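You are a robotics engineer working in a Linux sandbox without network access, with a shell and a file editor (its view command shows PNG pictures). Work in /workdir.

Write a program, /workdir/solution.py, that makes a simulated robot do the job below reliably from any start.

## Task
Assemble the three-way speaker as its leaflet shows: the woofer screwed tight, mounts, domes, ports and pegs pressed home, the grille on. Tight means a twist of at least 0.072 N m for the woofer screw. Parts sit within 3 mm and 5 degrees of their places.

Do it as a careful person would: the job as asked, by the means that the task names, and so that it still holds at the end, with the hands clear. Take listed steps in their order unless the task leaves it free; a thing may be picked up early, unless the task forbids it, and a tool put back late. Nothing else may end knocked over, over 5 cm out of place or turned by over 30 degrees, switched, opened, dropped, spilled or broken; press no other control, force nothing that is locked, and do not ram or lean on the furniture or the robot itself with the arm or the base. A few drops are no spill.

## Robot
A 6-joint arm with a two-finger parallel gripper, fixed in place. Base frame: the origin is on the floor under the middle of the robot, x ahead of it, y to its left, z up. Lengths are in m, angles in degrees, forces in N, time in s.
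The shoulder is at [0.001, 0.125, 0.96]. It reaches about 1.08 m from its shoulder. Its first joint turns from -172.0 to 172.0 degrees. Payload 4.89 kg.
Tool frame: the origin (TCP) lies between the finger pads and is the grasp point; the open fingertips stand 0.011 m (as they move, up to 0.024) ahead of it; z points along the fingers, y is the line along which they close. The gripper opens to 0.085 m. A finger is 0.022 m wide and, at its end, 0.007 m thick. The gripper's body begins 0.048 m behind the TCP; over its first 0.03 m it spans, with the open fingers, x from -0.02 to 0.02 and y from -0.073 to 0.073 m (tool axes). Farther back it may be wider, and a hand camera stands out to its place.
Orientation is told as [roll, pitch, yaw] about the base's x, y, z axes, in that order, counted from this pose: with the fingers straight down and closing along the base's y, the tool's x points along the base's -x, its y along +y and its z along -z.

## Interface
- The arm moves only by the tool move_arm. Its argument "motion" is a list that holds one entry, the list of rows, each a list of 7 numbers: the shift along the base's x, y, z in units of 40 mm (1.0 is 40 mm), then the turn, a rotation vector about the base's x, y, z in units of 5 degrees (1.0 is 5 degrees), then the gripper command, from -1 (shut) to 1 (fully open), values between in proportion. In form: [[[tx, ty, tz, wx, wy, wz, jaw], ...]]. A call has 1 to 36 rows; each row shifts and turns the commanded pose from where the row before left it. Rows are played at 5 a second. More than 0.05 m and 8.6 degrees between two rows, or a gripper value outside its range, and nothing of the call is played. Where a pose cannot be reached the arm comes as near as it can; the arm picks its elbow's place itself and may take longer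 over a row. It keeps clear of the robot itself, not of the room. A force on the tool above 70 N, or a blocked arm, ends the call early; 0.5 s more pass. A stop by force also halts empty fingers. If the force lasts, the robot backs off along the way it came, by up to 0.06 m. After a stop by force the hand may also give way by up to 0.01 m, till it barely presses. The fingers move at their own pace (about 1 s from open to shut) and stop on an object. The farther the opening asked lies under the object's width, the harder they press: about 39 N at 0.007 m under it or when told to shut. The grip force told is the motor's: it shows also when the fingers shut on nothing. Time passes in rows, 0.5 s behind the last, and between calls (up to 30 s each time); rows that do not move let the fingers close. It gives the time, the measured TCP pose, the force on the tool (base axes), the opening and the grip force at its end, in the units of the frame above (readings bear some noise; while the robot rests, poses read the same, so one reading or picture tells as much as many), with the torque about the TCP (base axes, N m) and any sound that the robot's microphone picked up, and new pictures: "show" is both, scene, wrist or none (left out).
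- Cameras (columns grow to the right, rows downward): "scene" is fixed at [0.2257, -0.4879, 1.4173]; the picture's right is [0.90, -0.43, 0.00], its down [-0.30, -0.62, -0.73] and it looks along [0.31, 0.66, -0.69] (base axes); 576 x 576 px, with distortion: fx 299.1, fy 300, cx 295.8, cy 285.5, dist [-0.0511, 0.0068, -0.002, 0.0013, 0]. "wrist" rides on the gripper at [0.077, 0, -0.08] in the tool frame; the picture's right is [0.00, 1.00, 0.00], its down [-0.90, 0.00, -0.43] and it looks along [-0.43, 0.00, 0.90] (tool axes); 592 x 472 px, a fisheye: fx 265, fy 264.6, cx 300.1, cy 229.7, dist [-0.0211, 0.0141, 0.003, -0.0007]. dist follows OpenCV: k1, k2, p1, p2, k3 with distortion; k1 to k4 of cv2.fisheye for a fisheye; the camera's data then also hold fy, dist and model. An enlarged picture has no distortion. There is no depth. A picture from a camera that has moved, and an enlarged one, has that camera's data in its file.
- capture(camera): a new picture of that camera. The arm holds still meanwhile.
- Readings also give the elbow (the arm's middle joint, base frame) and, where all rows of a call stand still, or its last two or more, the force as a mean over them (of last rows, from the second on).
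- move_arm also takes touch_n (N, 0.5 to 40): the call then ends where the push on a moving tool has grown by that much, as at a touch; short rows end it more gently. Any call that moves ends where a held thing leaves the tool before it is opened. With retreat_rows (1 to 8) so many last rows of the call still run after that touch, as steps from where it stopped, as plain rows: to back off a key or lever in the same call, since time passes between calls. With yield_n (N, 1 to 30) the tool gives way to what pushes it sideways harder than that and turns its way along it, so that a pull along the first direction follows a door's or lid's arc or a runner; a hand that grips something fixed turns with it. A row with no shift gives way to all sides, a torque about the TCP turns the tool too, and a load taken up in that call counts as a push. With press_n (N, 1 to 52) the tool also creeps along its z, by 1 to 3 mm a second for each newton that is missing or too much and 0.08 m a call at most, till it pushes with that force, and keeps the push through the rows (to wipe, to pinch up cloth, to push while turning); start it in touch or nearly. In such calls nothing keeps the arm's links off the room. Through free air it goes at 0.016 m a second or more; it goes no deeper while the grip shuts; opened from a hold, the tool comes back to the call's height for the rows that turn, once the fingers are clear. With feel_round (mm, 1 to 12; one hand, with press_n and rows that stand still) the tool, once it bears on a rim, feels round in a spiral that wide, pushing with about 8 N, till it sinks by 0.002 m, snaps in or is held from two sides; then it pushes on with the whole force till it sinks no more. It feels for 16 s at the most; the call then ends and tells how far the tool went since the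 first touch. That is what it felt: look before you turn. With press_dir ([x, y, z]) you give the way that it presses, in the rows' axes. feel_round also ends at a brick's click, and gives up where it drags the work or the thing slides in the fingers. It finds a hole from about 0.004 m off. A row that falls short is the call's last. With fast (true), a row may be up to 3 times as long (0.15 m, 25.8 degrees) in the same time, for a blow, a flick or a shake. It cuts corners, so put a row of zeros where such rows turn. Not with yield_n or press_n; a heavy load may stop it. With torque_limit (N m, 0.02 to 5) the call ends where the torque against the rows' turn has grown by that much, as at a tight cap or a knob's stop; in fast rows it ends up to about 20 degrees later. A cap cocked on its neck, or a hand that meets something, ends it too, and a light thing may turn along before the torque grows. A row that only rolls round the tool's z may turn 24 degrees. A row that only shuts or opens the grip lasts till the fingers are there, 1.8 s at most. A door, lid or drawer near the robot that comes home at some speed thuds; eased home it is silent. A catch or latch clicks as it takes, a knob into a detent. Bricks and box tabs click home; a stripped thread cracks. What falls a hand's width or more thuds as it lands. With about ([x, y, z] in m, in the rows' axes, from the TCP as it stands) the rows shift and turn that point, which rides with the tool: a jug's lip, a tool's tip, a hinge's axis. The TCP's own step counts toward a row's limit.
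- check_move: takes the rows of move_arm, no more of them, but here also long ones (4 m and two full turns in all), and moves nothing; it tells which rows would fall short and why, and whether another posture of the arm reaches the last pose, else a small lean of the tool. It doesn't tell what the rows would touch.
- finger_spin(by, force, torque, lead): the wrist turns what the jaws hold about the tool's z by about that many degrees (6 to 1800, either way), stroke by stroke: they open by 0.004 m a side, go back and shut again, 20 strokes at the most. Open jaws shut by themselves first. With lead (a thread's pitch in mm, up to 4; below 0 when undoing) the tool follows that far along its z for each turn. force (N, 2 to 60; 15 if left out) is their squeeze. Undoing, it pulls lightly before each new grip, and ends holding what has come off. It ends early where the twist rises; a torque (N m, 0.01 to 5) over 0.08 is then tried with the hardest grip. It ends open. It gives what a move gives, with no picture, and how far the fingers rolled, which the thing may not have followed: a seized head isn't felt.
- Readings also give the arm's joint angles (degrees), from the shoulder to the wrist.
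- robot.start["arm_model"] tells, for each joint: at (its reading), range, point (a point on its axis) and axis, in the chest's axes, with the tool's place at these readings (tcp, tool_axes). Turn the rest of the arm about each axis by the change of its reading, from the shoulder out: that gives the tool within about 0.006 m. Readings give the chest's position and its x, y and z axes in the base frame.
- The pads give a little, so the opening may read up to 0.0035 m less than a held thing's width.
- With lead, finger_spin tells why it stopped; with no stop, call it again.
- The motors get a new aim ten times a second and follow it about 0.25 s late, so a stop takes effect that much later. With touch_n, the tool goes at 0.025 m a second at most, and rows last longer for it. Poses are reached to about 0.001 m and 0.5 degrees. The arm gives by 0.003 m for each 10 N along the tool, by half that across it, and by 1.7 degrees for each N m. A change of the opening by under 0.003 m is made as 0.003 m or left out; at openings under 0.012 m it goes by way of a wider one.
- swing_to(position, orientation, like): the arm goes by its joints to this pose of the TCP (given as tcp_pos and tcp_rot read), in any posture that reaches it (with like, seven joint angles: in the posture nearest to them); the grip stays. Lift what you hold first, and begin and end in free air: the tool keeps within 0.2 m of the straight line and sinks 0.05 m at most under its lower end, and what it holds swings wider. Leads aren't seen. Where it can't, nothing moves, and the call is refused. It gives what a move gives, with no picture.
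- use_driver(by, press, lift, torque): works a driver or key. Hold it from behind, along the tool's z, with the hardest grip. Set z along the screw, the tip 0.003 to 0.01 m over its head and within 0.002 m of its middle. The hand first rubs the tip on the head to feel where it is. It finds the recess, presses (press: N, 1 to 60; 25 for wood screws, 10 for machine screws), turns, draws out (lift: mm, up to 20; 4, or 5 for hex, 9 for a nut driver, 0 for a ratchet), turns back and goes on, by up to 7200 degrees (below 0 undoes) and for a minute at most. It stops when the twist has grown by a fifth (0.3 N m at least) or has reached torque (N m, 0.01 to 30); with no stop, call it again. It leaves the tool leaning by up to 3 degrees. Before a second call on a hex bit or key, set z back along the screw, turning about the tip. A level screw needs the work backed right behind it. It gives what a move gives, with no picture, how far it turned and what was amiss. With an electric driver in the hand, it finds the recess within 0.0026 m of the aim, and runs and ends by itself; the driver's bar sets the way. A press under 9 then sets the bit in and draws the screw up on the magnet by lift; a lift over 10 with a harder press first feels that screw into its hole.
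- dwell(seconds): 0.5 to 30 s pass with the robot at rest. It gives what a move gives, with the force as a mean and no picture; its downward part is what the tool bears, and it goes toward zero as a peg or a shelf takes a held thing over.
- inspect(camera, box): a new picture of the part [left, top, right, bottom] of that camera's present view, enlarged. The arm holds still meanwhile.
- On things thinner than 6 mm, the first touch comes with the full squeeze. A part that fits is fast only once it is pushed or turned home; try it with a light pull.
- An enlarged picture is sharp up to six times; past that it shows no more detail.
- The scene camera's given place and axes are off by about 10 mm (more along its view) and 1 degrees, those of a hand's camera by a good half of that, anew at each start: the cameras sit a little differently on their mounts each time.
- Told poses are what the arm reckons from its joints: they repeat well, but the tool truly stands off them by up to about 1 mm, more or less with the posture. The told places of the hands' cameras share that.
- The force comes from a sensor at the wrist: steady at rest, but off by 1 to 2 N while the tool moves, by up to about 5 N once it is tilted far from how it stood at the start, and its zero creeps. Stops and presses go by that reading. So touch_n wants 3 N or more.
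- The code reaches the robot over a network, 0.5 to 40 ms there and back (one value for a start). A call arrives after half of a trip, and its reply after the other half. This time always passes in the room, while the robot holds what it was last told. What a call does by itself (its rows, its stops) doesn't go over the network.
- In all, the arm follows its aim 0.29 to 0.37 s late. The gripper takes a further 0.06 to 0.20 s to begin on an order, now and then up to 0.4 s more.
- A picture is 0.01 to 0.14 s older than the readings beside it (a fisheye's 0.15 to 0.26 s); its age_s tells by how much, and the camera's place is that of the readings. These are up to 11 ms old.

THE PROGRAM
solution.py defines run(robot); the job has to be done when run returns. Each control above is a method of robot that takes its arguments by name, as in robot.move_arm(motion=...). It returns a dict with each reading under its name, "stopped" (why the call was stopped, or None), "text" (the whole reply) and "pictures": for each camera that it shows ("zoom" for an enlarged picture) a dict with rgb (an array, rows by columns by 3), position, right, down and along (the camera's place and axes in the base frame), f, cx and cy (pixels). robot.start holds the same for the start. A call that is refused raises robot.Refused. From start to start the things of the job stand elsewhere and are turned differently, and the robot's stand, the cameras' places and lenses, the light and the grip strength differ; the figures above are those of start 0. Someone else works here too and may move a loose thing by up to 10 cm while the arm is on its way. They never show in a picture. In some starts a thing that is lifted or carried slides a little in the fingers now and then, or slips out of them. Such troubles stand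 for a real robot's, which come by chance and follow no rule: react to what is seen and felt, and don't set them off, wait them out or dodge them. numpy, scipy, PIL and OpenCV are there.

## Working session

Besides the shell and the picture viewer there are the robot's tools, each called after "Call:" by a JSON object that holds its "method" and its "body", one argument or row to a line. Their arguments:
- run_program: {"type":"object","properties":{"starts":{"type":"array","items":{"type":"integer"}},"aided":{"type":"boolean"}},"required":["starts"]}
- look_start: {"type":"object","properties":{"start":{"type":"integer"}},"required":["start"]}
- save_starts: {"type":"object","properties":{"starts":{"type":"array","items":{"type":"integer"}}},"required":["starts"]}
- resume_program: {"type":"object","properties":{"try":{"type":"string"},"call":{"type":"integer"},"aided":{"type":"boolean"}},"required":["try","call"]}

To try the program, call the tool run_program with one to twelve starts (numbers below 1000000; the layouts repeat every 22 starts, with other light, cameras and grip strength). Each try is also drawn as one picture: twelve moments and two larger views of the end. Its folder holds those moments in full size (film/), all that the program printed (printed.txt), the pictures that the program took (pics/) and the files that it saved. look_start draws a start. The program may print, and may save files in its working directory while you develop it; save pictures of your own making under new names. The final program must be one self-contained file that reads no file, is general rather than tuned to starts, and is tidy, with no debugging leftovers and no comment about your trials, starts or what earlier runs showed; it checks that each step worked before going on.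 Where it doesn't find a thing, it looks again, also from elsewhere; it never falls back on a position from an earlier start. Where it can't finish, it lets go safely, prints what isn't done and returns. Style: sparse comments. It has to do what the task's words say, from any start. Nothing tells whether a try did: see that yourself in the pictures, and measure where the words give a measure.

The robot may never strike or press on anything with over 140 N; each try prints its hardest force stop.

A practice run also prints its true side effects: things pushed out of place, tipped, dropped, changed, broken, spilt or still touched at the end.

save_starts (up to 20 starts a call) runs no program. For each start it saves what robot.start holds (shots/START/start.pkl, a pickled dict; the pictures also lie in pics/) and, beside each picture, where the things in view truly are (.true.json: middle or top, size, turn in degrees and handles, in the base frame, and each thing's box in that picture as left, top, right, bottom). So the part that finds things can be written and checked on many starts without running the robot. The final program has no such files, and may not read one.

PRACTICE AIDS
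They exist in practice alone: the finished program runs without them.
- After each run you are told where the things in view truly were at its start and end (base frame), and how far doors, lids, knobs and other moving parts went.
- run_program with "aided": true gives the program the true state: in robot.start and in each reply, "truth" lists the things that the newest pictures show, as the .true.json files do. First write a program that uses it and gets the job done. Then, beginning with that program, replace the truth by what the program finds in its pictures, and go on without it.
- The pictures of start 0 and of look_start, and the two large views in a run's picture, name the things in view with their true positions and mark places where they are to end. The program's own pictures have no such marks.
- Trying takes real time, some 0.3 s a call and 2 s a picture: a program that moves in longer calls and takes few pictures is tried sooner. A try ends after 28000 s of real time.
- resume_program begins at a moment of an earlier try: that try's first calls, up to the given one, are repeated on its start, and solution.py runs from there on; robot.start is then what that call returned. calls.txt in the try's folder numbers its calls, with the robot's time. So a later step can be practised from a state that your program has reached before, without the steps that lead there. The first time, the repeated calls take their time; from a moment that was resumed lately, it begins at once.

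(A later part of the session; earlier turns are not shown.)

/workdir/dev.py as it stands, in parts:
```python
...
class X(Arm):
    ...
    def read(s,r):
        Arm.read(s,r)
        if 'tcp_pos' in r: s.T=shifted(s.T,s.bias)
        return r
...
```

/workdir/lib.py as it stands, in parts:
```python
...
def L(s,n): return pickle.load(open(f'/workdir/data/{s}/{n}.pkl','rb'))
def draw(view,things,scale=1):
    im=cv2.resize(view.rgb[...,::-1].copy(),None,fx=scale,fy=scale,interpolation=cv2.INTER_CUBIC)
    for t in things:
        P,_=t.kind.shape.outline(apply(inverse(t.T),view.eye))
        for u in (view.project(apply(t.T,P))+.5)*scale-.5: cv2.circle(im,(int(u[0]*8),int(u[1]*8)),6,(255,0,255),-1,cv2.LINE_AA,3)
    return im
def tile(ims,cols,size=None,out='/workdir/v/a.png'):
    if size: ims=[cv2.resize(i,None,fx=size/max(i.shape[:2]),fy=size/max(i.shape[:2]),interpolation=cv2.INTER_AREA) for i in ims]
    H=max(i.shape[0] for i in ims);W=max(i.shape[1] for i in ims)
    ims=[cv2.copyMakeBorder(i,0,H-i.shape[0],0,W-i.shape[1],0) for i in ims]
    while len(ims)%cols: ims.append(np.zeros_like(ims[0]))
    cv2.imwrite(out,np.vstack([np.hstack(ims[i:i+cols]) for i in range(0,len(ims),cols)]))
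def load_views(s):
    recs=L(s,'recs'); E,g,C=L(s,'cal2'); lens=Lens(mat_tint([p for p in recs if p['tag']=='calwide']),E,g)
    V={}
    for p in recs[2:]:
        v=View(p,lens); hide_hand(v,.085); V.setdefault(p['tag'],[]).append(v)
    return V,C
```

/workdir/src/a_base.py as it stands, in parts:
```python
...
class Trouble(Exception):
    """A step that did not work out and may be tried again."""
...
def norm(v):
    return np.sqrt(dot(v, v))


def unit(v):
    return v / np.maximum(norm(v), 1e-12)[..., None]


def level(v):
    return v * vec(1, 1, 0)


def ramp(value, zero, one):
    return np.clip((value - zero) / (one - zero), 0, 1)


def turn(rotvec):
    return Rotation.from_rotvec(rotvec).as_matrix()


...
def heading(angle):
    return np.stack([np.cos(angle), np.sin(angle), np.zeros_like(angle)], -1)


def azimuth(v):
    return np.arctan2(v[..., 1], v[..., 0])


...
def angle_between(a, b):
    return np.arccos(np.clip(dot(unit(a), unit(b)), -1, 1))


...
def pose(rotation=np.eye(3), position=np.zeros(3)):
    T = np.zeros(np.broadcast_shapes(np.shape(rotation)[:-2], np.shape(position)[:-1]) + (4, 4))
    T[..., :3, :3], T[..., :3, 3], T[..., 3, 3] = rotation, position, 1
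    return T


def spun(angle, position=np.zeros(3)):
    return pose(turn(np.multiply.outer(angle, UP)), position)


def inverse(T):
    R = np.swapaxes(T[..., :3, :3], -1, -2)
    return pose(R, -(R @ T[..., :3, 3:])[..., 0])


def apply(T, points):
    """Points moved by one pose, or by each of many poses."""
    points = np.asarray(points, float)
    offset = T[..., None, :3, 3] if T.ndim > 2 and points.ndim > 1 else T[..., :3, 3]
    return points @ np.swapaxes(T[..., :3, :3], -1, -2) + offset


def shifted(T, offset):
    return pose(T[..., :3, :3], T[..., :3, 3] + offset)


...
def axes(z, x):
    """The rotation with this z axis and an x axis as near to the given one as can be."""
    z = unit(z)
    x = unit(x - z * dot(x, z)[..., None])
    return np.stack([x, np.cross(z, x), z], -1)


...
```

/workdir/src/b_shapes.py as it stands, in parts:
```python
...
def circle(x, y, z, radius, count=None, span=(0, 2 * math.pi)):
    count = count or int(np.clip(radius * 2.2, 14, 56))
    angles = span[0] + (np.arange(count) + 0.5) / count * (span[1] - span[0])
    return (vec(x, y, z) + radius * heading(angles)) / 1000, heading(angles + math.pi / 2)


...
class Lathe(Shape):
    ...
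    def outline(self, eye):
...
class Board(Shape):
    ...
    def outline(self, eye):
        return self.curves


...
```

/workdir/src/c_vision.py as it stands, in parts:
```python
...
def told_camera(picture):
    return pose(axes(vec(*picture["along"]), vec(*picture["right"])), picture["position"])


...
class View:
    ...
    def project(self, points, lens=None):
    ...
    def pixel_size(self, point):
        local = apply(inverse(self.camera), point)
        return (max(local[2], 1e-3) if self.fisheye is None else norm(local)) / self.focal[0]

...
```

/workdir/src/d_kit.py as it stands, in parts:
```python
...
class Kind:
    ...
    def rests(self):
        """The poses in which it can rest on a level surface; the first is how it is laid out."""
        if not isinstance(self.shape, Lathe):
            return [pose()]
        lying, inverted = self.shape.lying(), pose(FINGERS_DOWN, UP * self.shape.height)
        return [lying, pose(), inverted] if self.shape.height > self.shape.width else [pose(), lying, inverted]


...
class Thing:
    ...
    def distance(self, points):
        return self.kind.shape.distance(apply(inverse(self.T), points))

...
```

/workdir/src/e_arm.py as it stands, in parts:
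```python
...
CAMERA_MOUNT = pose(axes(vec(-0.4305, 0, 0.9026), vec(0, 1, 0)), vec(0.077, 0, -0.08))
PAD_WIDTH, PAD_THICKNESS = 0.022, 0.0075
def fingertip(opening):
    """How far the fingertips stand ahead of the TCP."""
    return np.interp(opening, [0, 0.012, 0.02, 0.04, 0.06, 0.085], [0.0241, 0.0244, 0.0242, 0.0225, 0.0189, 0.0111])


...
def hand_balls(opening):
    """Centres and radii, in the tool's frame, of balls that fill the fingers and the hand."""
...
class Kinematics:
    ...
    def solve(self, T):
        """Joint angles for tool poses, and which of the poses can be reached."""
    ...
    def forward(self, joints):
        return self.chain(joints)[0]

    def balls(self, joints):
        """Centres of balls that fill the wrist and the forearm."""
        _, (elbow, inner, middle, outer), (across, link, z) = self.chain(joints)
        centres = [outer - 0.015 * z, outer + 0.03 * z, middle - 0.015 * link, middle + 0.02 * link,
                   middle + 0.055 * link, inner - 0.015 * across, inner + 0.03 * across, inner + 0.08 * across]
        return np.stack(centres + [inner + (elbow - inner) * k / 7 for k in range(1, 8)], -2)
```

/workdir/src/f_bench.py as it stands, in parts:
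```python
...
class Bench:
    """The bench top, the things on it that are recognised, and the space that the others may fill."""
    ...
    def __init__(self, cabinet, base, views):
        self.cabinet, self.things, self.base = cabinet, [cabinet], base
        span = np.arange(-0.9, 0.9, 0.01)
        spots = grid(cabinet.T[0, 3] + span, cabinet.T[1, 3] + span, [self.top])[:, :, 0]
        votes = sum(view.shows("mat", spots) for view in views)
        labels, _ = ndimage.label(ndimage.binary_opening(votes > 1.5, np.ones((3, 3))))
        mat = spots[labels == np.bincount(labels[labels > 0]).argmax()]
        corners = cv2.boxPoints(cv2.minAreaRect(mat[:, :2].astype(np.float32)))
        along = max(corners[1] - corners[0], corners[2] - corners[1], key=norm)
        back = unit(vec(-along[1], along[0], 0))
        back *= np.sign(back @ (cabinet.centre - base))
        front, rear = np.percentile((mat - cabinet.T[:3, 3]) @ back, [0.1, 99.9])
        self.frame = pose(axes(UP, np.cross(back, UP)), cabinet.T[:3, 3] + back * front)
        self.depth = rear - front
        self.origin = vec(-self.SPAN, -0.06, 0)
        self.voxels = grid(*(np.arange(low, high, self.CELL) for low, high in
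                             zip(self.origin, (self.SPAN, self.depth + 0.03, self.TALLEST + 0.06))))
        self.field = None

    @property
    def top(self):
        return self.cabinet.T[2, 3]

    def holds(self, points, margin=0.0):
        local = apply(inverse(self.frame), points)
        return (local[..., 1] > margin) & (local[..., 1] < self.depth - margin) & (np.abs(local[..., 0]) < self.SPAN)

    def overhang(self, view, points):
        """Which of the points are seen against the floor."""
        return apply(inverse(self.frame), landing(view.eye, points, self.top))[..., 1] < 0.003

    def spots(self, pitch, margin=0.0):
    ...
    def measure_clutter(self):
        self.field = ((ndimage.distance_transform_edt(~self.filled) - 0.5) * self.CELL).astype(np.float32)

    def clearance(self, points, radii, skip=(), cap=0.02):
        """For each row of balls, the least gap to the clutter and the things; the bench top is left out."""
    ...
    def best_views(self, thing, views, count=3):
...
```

```bash
cd /workdir; cat o1 o2; cat > src/g_plan.py <<'E'


# ---------------------------------------------------------------- planning

HOVER = 0.06
STEEPEST = 68 * DEGREE
SPINS = np.arange(24) * 15 * DEGREE
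PAD_SPOTS = [(0, 11, 0), (0, 7, 0.1), (0, 4.5, 0.3), (0, 3, 0.7)] + [
    (side * (11 - bite), bite, cost) for side in (1, -1) for bite, cost in ((7, 0.15), (4.5, 0.5), (3, 1.0))]


@dataclass(eq=False)
class Grasp:
    G: np.ndarray               # the tool's pose in the thing's frame
    width: float
    opening: float
    cost: float


def pad_on(point, rotation, opening, across=0.0, depth=0.0):
    """The tool pose that has a spot of the pads, counted from the middle of their tips, at this point."""
    return pose(rotation, point - rotation @ vec(across, 0, fingertip(opening) - depth))


def tilted(angle):
    """The hand leaning by this angle; its camera is on the lower side where the angle is positive."""
    return turn(vec(0, -angle, 0)) @ FINGERS_DOWN


def lowest_point(tool, opening):
    points, radii = hand_balls(opening)
    return (apply(tool, points)[..., 2] - radii).min(-1)


def way_out(tools):
    """The steepest way up that lies in the plane of the pads."""
    closing = tools[..., :3, 1]
    return unit(UP - closing * closing[..., 2:])


def symmetries(shape):
    return spun(np.arange(shape.symmetry) * 2 * math.pi / shape.symmetry if shape.symmetry else SPINS)


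@cache
def grasps(kind):
    shape, turned = kind.shape, isinstance(kind.shape, Lathe)
    tilts = np.arange(-21, 22) * 7.5 * DEGREE if turned else np.arange(-7, 8) * 6 * DEGREE
    twirls = SPINS[:6] if shape.symmetry == 4 else [0.0]
    holds = [(height, width, turn(UP * twirl) @ tilted(tilt), 0.3 * (tilt < -0.2))
             for (height, width), tilt, twirl in product(kind.grips, tilts, twirls)]
    if turned and shape.height > shape.width:
        holds += [(shape.height / 2, shape.height, axes(vec(1, 0, 0), vec(0, side, 0)), 1.0) for side in (1, -1)]
    found = []
    for (height, width, rotation, cost), (across, depth, grip_cost), (slack, slack_cost) in product(
            holds, PAD_SPOTS, ((0.011, 0), (0.005, 0.7))):
        G, opening = pad_on(UP * height, rotation, width, across / 1000, depth / 1000), round(width + slack, 4)
        (shut, radii), (spread, _) = hand_balls(width), hand_balls(opening)
        shut, spread = (shape.distance(apply(G, points)) - radii for points in (shut, spread))
        if spread.min() > 0.0012 and shut.min() > -0.0008:
            found.append(Grasp(G, width, opening, cost + grip_cost + slack_cost))
    return found


class Planner:
    def __init__(self, kinematics, bench):
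        self.kinematics, self.bench = kinematics, bench

    def gaps(self, tools, joints, opening, skip=(), load=None, cap=0.01):
        """For each tool pose, how near the hand, its load and the wrist come to anything but the bench top."""
        points, radii = hand_balls(opening)
        if load is not None:
            points, radii = np.vstack([points, load]), np.r_[radii, np.zeros(len(load))]
        points = np.concatenate([apply(tools, points), self.kinematics.balls(joints)], 1)
        radii = np.r_[radii, self.kinematics.BALL_RADII]
        return self.bench.clearance(points, radii, skip, cap), (points[..., 2] - radii).min(1) - self.bench.top

    def prices(self, tools, openings, skip=(), touching=False, rise=HOVER):
        """The cost of working at each tool pose with the fingers at these openings; infinite where it can't be."""
        shape, tools = tools.shape[:-2], tools.reshape(-1, 4, 4)
        costs = np.full(len(tools), np.inf)
        lean = angle_between(tools[:, :3, 2], -UP)
        joints, ok = self.kinematics.solve(tools)
        ok &= (lean < STEEPEST) & self.kinematics.solve(shifted(tools, rise * way_out(tools)))[1]
        floor = -0.0003 if touching else 0.001
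        ok[ok] = lowest_point(tools[ok], min(openings)) > self.bench.top + floor
        costs[ok] = (0.5 * (lean / (45 * DEGREE)) ** 2 + 0.6 * ramp(joints[:, 2], 35 * DEGREE, 14 * DEGREE)
                     + 2 * np.abs(tools[:, 2, 1]))[ok]
        for opening in sorted(openings, reverse=True):
            for part in np.array_split(np.flatnonzero(ok), ok.sum() // 1500 + 1) if ok.any() else ():
                around, above = self.gaps(tools[part], joints[part], opening, skip, cap=0.006)
                ok[part] = (around > 0.0004) & (above > floor)
                costs[part] += 0.6 * ramp(around, 0.006, 0.0004) + 0.2 * ramp(above, 0.003, 0.001) * (not touching)
        return np.where(ok, costs, np.inf).reshape(shape)

    def table(self, options, poses, thing, rise=HOVER):
        """Prices for each of these grasps with the thing at each of these poses."""
        costs = np.full((len(options), len(poses)), np.inf)
        for openings in {(grasp.width, grasp.opening) for grasp in options}:
            rows = [k for k, grasp in enumerate(options) if (grasp.width, grasp.opening) == openings]
            tools = poses @ np.array([options[k].G for k in rows])[:, None]
            costs[rows] = self.prices(tools, openings, [thing], thing.kind is SCREW, rise)
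        return costs

    def effort(self, A, tools):
        travel = np.abs(self.kinematics.solve(tools)[0] - self.kinematics.solve(A)[0])
        return 0.08 * travel.max(-1) + 0.02 * travel.sum(-1)

    def picks(self, thing, here):
        """(grasp, cost, the thing's pose as the grasp has it) for every way of taking a thing, cheapest first."""
        options, T = grasps(thing.kind), thing.T
        if thing.lying:
            T = pose(axes(T[:3, 2], -UP), T[:3, 3])
        poses = T @ symmetries(thing.kind.shape)
        costs = self.table(options, poses, thing) + self.effort(here, poses @ np.array([g.G for g in options])[:, None])
        found = [(grasp, row.min() + grasp.cost, poses[row.argmin()]) for grasp, row in zip(options, costs)]
        return sorted((entry for entry in found if np.isfinite(entry[1])), key=second)

    def seatings(self, kind, seat):
        """The poses in which a part may be let go over its seat, and the cost of each."""
        poses = [self.bench.cabinet.T @ pose(position=seat + UP * rise) @ symmetries(kind.shape) for rise in kind.release]
        return np.concatenate(poses), np.repeat(0.8 * np.arange(len(poses)), len(poses[0]))

    def transfer(self, thing, picks, targets, target_costs):
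        """The cheapest (pick, cost, target) that takes a thing to one of the target poses, or None."""
        best = None
        for first in range(0, len(picks), 40):
            batch = picks[first:first + 40]
            if best and batch[0][1] > best[1]:
                break
            costs = self.table([pick[0] for pick in batch], targets, thing, thing.kind.travel + 0.02) + target_costs
            for (grasp, cost, start), row in zip(batch, costs):
                if np.isfinite(row.min()):
                    row = row + cost + self.effort(start @ grasp.G, targets @ grasp.G)
                    if not best or row.min() < best[1]:
                        best = (grasp, cost, start), row.min(), targets[row.argmin()]
        return best

    def parking(self, thing, count=6):
        """Free places on the bench, within easy reach and not far from the thing."""
        bench, radius = self.bench, thing.kind.shape.radius
        spots = bench.spots(0.02, radius + 0.02)
        room = bench.clearance(spots[:, None] + UP * 0.012, radius, [thing], cap=0.08)
        costs = (-25 * room + 2 * norm(spots - thing.centre) + 3 * norm(spots - bench.cabinet.centre)
                 + 4 * np.abs(norm(level(spots - bench.base)) - 0.66))
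        costs[(room < 0.012) | (norm(level(spots - thing.centre)) < 0.03)] = np.inf
        while count and np.isfinite(costs.min()):
            spot, count = spots[costs.argmin()], count - 1
            costs[norm(spots - spot) < 0.07] = np.inf
            yield spot

    def restings(self, kind, spot):
        """Poses in which a part can be put down at a spot, its top toward the robot first."""
        toward = azimuth(self.bench.base - spot)
        for rest in kind.rests[:1 if kind.rests[0][2, 2] < 0.7 else 2]:
            rest = shifted(rest, -level(apply(rest, kind.shape.middle)))
            for yaw in (0, 45, -45, 90, -90) if kind.shape.symmetry or rest[2, 2] < 0.7 else (0,):
                yield spun(toward + yaw * DEGREE, spot + UP * 0.0005) @ rest

    def relay(self, thing, picks, seat=None):
        """A transfer to a free place from which the thing can be taken to its seat."""
        for spot in self.parking(thing) if picks else ():
            for T in self.restings(thing.kind, spot):
                poses = T @ symmetries(thing.kind.shape)
                plan = self.transfer(thing, picks[:40], poses, np.zeros(len(poses)))
                if plan and (seat is None or self.allows(thing, T, seat)):
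                    return plan
        return None

    def allows(self, thing, T, seat):
        """Whether the thing could be taken to its seat if it stood at T."""
        before, thing.T = thing.T, T
        picks = self.picks(thing, shifted(pose(FINGERS_DOWN, T[:3, 3]), UP * HOVER))
        plan = self.transfer(thing, picks, *self.seatings(thing.kind, seat))
        thing.T = before
        return plan is not None

    def viewpoint(self, target, distance, here, opening, skip=(), load=None, unlike=None):
        """A tool pose from which the camera has a clear view of the target."""
        rays = np.array([UP * math.cos(tilt) + heading(bearing) * math.sin(tilt)
                         for tilt, bearing in product(vec(8, 22, 36, 50) * DEGREE, SPINS[::2])])
        sight = target + rays[:, None] * np.linspace(0.03, distance, 14)[:, None]
        costs = 1.5 * angle_between(rays, UP) + 3 * (self.bench.clearance(sight, 0.004, skip) < 0)
        if unlike is not None:
            costs += 2.5 * ramp(angle_between(rays, unlike - target), 35 * DEGREE, 15 * DEGREE)
        cameras = pose(axes(-rays[:, None], heading(SPINS[::2])), (target + rays * distance)[:, None])
        tools = (cameras @ inverse(CAMERA_MOUNT)).reshape(-1, 4, 4)
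        joints, ok = self.kinematics.solve(tools)
        ok &= np.minimum(*self.gaps(tools, joints, opening, skip, load, cap=0.03)) > 0.02
        costs = np.where(ok, np.repeat(costs, cameras.shape[1]) + 2 * self.effort(here, tools), np.inf)
        if not ok.any():
            raise Trouble("no place to look from")
        return tools[costs.argmin()]

    def route(self, A, B, opening, skip=(), load=None, upright=None):
        """The tool's poses, row by row, on a free way from A to B; `upright` is a tool axis to keep near plumb."""
        def raised(T, height, pull):
            return shifted(T, UP * max(height - T[2, 3], 0) + pull * unit(level(self.bench.base - T[:3, 3])))

        def least_gaps(tools):
            return np.minimum(*self.gaps(tools, self.kinematics.solve(tools)[0], opening, skip, load, cap=0.035))

        heights = self.bench.top + vec(0.1, 0.14, 0.18, 0.23, 0.29, 0.36, 0.44)
        ways = [[A, B]] + [[A, raised(A, h, 0), raised(B, h, 0), B] for h in heights]
        ways += [[A, raised(A, min(h, A[2, 3] + 0.04), 0), raised(A, h, pull), raised(B, h, pull),
                  raised(B, min(h, B[2, 3] + 0.04), 0), B] for pull, h in product((0.06, 0.14, 0.25), heights)]
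        ends, judged = least_gaps(np.array([A, B])), []
        for way in ways:
            path = self.kinematics.path(way)
            if path is None:
                continue
            gaps = least_gaps(path)
            away = [norm(path[:, :3, 3] - T[:3, 3]) + 0.1 * gap(path, T)[1] for T in (A, B)]
            near_ends = np.minimum(*(end - 0.3 * abs(end) - 0.001 + 0.2 * run for end, run in zip(ends, away)))
            margin = np.where(gaps >= near_ends, 0.03, gaps).min()
            if upright is not None and angle_between(path[:, :3, :3] @ upright, UP).max() > 25 * DEGREE:
                margin = min(margin, 0.006)
            if margin > 0.022:
                return path
            judged.append((path, margin))
        path, margin = max(judged, key=second, default=(None, 0))
        if margin < 0.004:
            raise Trouble("no free way")
        return path

    def bearing(self, T, kind, here):
        """The tool pose in which the fingertips bear on a part that stands at T."""
        height, opening = kind.straddle
        G = np.array([pad_on(UP * height, tilted(tilt), opening, np.sign(tilt) * PAD_WIDTH / 2)
                      for tilt in vec(0, 12, -12, 22, -22, 32, -32, 42, -42) * DEGREE])
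        tools = (T @ symmetries(kind.shape) @ G[:, None]).reshape(-1, 4, 4)
        costs = (self.prices(shifted(tools, UP * 0.003), [opening], rise=0.025) + self.effort(here, tools)
                 + 3 * angle_between(tools[:, :3, 2], -UP))
        if not np.isfinite(costs.min()):
            raise Trouble(f"the {kind.name} cannot be reached to press it")
        return tools[costs.argmin()]

    def stroke(self, screw, foot, opening):
        """The tool pose from which a screw can be turned the farthest clockwise, and by how much."""
        yaws, options = -np.arange(48) * 7.5 * DEGREE, []
        for tilt in vec(0, 8, -8, 14, -14, 19, -19, 23, -23) * DEGREE:
            G = pose(tilted(tilt))
            tools = spun(yaws, foot + UP * (0.0006 - lowest_point(G, opening))) @ G
            free = np.isfinite(self.prices(shifted(tools, UP * 0.002), [opening], [screw], rise=0.025))
            runs = [np.argmin(np.r_[np.roll(free, -first), False]) for first in range(len(free))]
            sweep = (max(runs) - 1) * 7.5 * DEGREE
            options.append(((tools[np.argmax(runs)], sweep), min(sweep, 2.0) - 2.5 * abs(tilt) - 9 * (sweep < 0.5)))
        (tool, sweep), _ = max(options, key=second)
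        if sweep < 0.5:
            raise Trouble("the screw cannot be reached to turn it")
        return tool, sweep
E
python3 - <<'E'
p='/workdir/src/e_arm.py'; s=open(p).read()
s=s.replace('''    def balls(self, joints):''','''    def path(self, stops):
        """Tool poses, one for each row, that lead through these poses by the joints; None if one is out of reach."""
        joints, ok = self.solve(np.array(stops))
        if not ok[1:-1].all():
            return None
        path = []
        for a, b in zip(joints, joints[1:]):
            fine = self.forward(np.linspace(a, b, 25))
            shift, angle = gap(fine[:-1], fine[1:])
            effort = np.r_[0, np.cumsum(np.maximum(shift / 0.046, angle / (8 * DEGREE)))]
            if effort[-1] > 0.01:
                marks = np.linspace(0, effort[-1], math.ceil(effort[-1]) + 1)
                shares = np.interp(marks, effort, np.linspace(0, 1, 25))
                path += list(self.forward(a + np.r_[shares[1:], 1][:, None] * (b - a)))
        return np.array(path + [stops[-1]])

    def balls(self, joints):''')
open(p,'w').write(s)
p='/workdir/src/f_bench.py'; s=open(p).read()
s=s.replace('''        self.cabinet, self.things, self.base = cabinet, [cabinet], base
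''','''        self.cabinet, self.things, self.base, self.top = cabinet, [cabinet], base, cabinet.T[2, 3]
''').replace('''    @property
    def top(self):
        return self.cabinet.T[2, 3]

''','''    def move_cabinet(self, T):
        change = T @ inverse(self.cabinet.T)
        for thing in self.things:
            if thing.seat is not None or thing is self.cabinet:
                thing.T = change @ thing.T

''')
open(p,'w').write(s)
E
cat >> lib.py <<'E'
KINDS={k.name:k for k in PARTS+BLOCKS+[CABINET]}
def load_bench(s):
    things,frame,depth,bits,shape=L(s,'bench'); kin=Kinematics(L(s,'start'))
    b=Bench.__new__(Bench); b.things=[Thing(KINDS[n],T) for n,T in things]; b.cabinet=b.things[0]; b.base=kin.base; b.top=b.cabinet.T[2,3]
    b.frame,b.depth=frame,depth; b.origin=vec(-b.SPAN,-.06,0); b.filled=np.unpackbits(bits)[:np.prod(shape)].reshape(shape).astype(bool); b.measure_clutter()
    return b,kin
E
cat > t25.py <<'E'
from lib import *
ims=[]
for s in map(int,sys.argv[1:]):
    b,kin=load_bench(s); f=b.filled.copy(); H=(f*np.arange(1,f.shape[2]+1)).max(2)*b.CELL
    im=cv2.applyColorMap((H/.4*255).astype('u1'),cv2.COLORMAP_TURBO); im[H==0]=(60,90,60)
    im=cv2.resize(im,None,fx=3,fy=3,interpolation=cv2.INTER_NEAREST)
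    for t in b.things:
        for p in (apply(inverse(b.frame),t.skin)-b.origin)/b.CELL*3+1: im[int(np.clip(p[0],0,im.shape[0]-1)),int(np.clip(p[1],0,im.shape[1]-1))]=(255,255,255)
    im=np.ascontiguousarray(np.rot90(im)); cv2.putText(im,str(s),(5,25),0,.8,(255,255,255),2); ims.append(im)
tile(ims,2)
E
cat > t26.py <<'E'
from lib import *
s=1; kin=Kinematics(L(s,'start')); recs=L(s,'recs')
for p in recs[2:12:2]:
    q,ok=kin.solve(p['T']); print(ok,np.degrees(q).round(1),p['joints'],gap(kin.forward(q),p['T']), (told_camera(p)@inverse(CAMERA_MOUNT))[:3,3]-p['T'][:3,3])
print([round(float(lowest_point(p['T'],.085)),3) for p in recs[2::2]])
E
python3 t26.py
```

```text
2 depth 0.69 missing [] [('tweeter dome', 3.5)] [12.7 37.8  4.9]
13 depth 0.69 missing ['peg'] [('tweeter dome', 4.1), ('midrange dome', 4.0)] [10.  40.1  5.1]
15 depth 0.69 missing [] [('tweeter dome', 3.9)] [12.2 45.1  5.2]
17 depth 0.7 missing [] [] [13.8 39.3  4.9]
0 depth 0.69 missing [] [] [11.2 41.8  4.3]
1 depth 0.69 missing [] [] [10.  44.1  4.9]
3 depth 0.7 missing [] [('woofer', 3.5)] [10.9 36.8  4.8]
4 depth 0.69 missing [] [] [10.2 39.4  4.5]
5 depth 0.69 missing [] [] [12.9 32.5  5. ]
6 depth 0.69 missing [] [] [10.3 40.   4.3]
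7 depth 0.69 missing [] [('port', 3.6)] [11.  34.5  4.4]
20 depth 0.69 missing [] [] [12.2 46.7  5.2]
21 depth 0.69 missing ['screw'] [] [10.5 35.4  4.9]
8 depth 0.69 missing [] [] [12.1 36.2  4.7]
9 depth 0.7 missing [] [('midrange dome', 4.0), ('tweeter dome', 4.1)] [11.7 47.   4.9]
10 depth 0.69 missing [] [] [11.6 43.7  4.5]
11 depth 0.69 missing [] [] [10.5 45.   5.4]
12 depth 0.69 missing [] [] [11.2 45.1  5.1]
14 depth 0.69 missing ['peg'] [] [12.1 33.3  4.9]
16 depth 0.69 missing [] [] [ 9.7 36.4  5. ]
18 depth 0.69 missing [] [] [10.9 29.9  4.2]
19 depth 0.7 missing [] [('tweeter dome', 4.0), ('midrange dome', 4.3)] [11.9 45.3  4.2]
True [  30.6   28.2   85.1  144.   104.3 -145.6] [30.6, 28.3, 0.0, 85.1, 144.0, 104.4, -145.6] (np.float64(2.482534153247273e-16), np.float64(0.0)) [-0.0003  0.     -0.001 ]
True [ 16.4  36.   59.4 103.5  85.  -98.1] [16.4, 36.1, 0.0, 59.3, 103.5, 85.1, -98.0] (np.float64(1.5700924586837752e-16), np.float64(0.0)) [-0.0007  0.     -0.0006]
True [24.7 48.1 21.6 62.7 91.3 -9.6] [24.6, 48.0, 0.0, 21.7, 62.8, 91.2, -9.6] (np.float64(2.482534153247273e-16), np.float64(0.0)) [-0.0003 -0.0002 -0.0004]
True [ 22.8  23.7  77.5 110.1  88.2 -11.5] [22.8, 23.7, 0.0, 77.5, 110.1, 88.2, -11.5] (np.float64(2.0014830212433605e-16), np.float64(0.0)) [-0.0005 -0.0002 -0.0006]
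True [ 31.9  36.   59.8 105.3  92.   77.7] [31.9, 36.0, 0.0, 59.8, 105.3, 92.1, 77.7] (np.float64(2.482534153247273e-16), np.float64(0.0)) [-0.0006 -0.0002 -0.0005]
[1.007, 1.023, 1.115, 1.037, 1.023, 1.007, 1.03, 1.028, 1.03, 1.03, 1.027, 1.027, 1.03, 1.03, 1.017, 1.017, 1.017, 1.017]
```

```bash
cd /workdir; python3 t25.py 0 13 14 20 21 4
```

```text
(no output)
```

View /workdir/v/a.png

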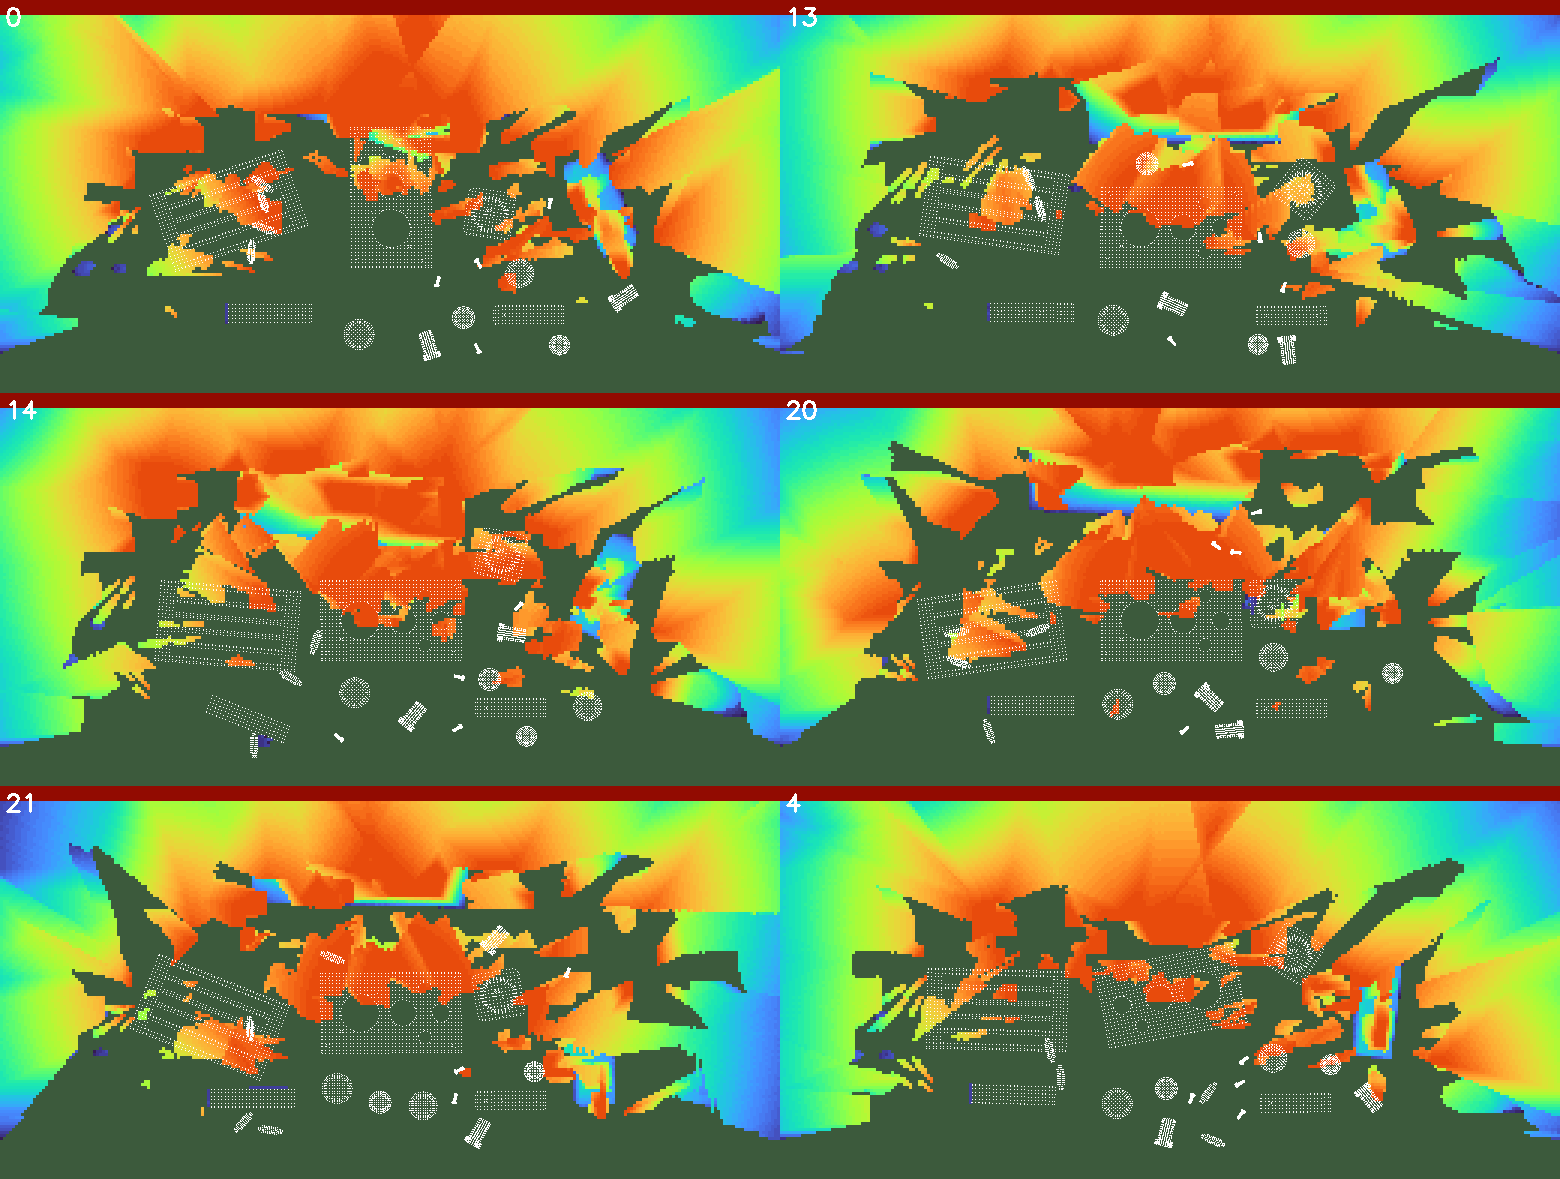

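```bash
cd /workdir; cat > t27.py <<'E'
from lib import *
ims=[]
def crop(v,c,rad,things,label,n=390):
    u=v.project(c); sc=n/2/(rad/v.pixel_size(c))
    im=cv2.warpAffine(v.rgb[...,::-1],np.array([[sc,0,n/2-u[0]*sc],[0,sc,n/2-u[1]*sc]]),(n,n),flags=cv2.INTER_CUBIC)
    for t in things:
        P,_=t.kind.shape.outline(apply(inverse(t.T),v.eye))
        for q in (v.project(apply(t.T,P))-u)*sc+n/2: cv2.circle(im,(int(q[0]*8),int(q[1]*8)),6,(255,0,255),-1,cv2.LINE_AA,3)
    cv2.putText(im,label,(2,14),0,.5,(0,0,255),1); ims.append(im)
for s in (14,21,0):
    V,C=load_views(s); b,kin=load_bench(s); views=sum(V.values(),[])
    for t in b.things:
        if 'block' in t.kind.name:
            for v in b.best_views(t,views,2 if 'peg' in t.kind.name else 1): crop(v,t.centre,.14,b.things,f'{s}')
    if s==21:
        r=sorted([r for r in L(s,'cands') if r['kind']=='screw'],key=lambda r:-(r['score']+r['q']+np.median(r['ring'])))[3]
        for v in b.best_views(Thing(SCREW,r['T']),views,3): crop(v,r['c'],.04,[Thing(SCREW,r['T'])],'screw')
tile(ims,4)
E
python3 t27.py
```

```text
(no output)
```

View /workdir/v/a.png

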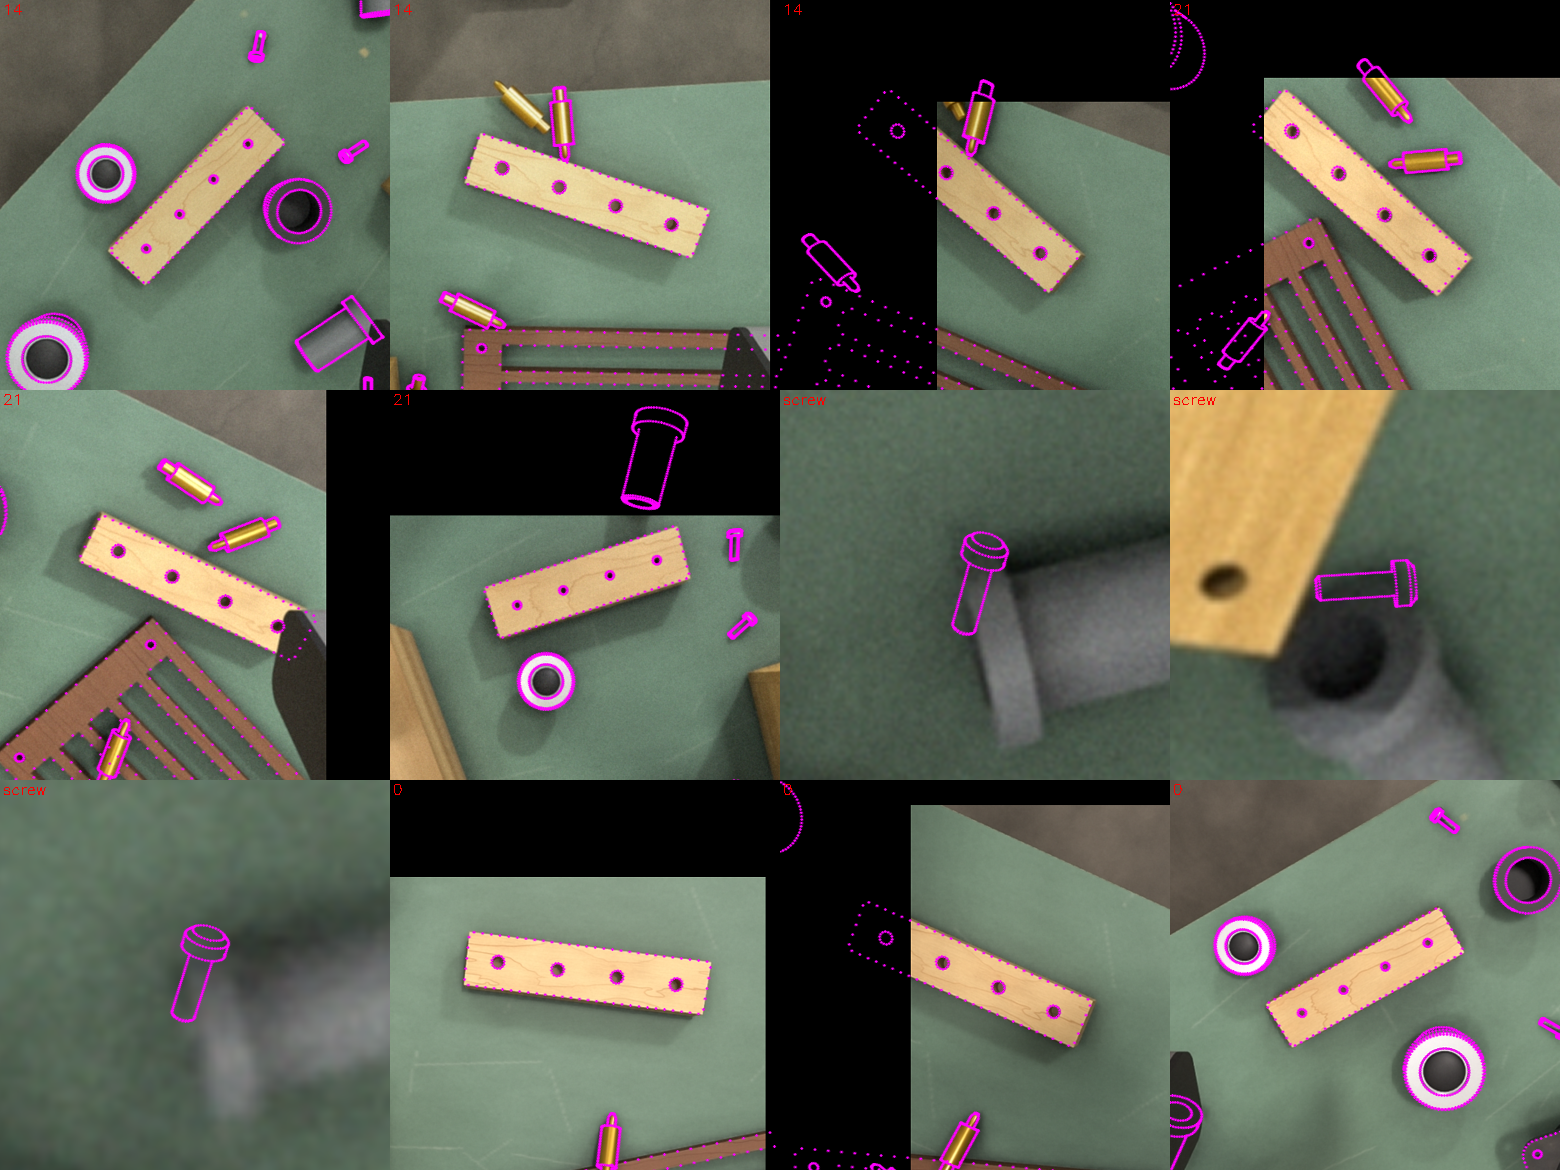

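```bash
cd /workdir; cat > t28.py <<'E'
from lib import *
s=int(sys.argv[1]); V,C=load_views(s); b,kin=load_bench(s)
print([(x['name'],x['centre']) for x in L(s,'truth') if 'screw' in x['name']])
tile([draw(v,[t for t in b.things if t.kind.name in sys.argv[2:]]) for v in V['tile']+V['cal'][:2]],4,480)
E
python3 t28.py 21 screw
```

```text
[('electric cross screwdriver', [0.672, -0.308, 0.879]), ('cross screwdriver', [0.755, -0.304, 0.821]), ('screw block', [0.625, -0.14, 0.73]), ('woofer screw', [0.629, -0.028, 0.723]), ('woofer screw', [0.685, -0.037, 0.723]), ('woofer screw', [0.696, 0.133, 0.723]), ('woofer screw', [0.88, -0.255, 0.723])]
```

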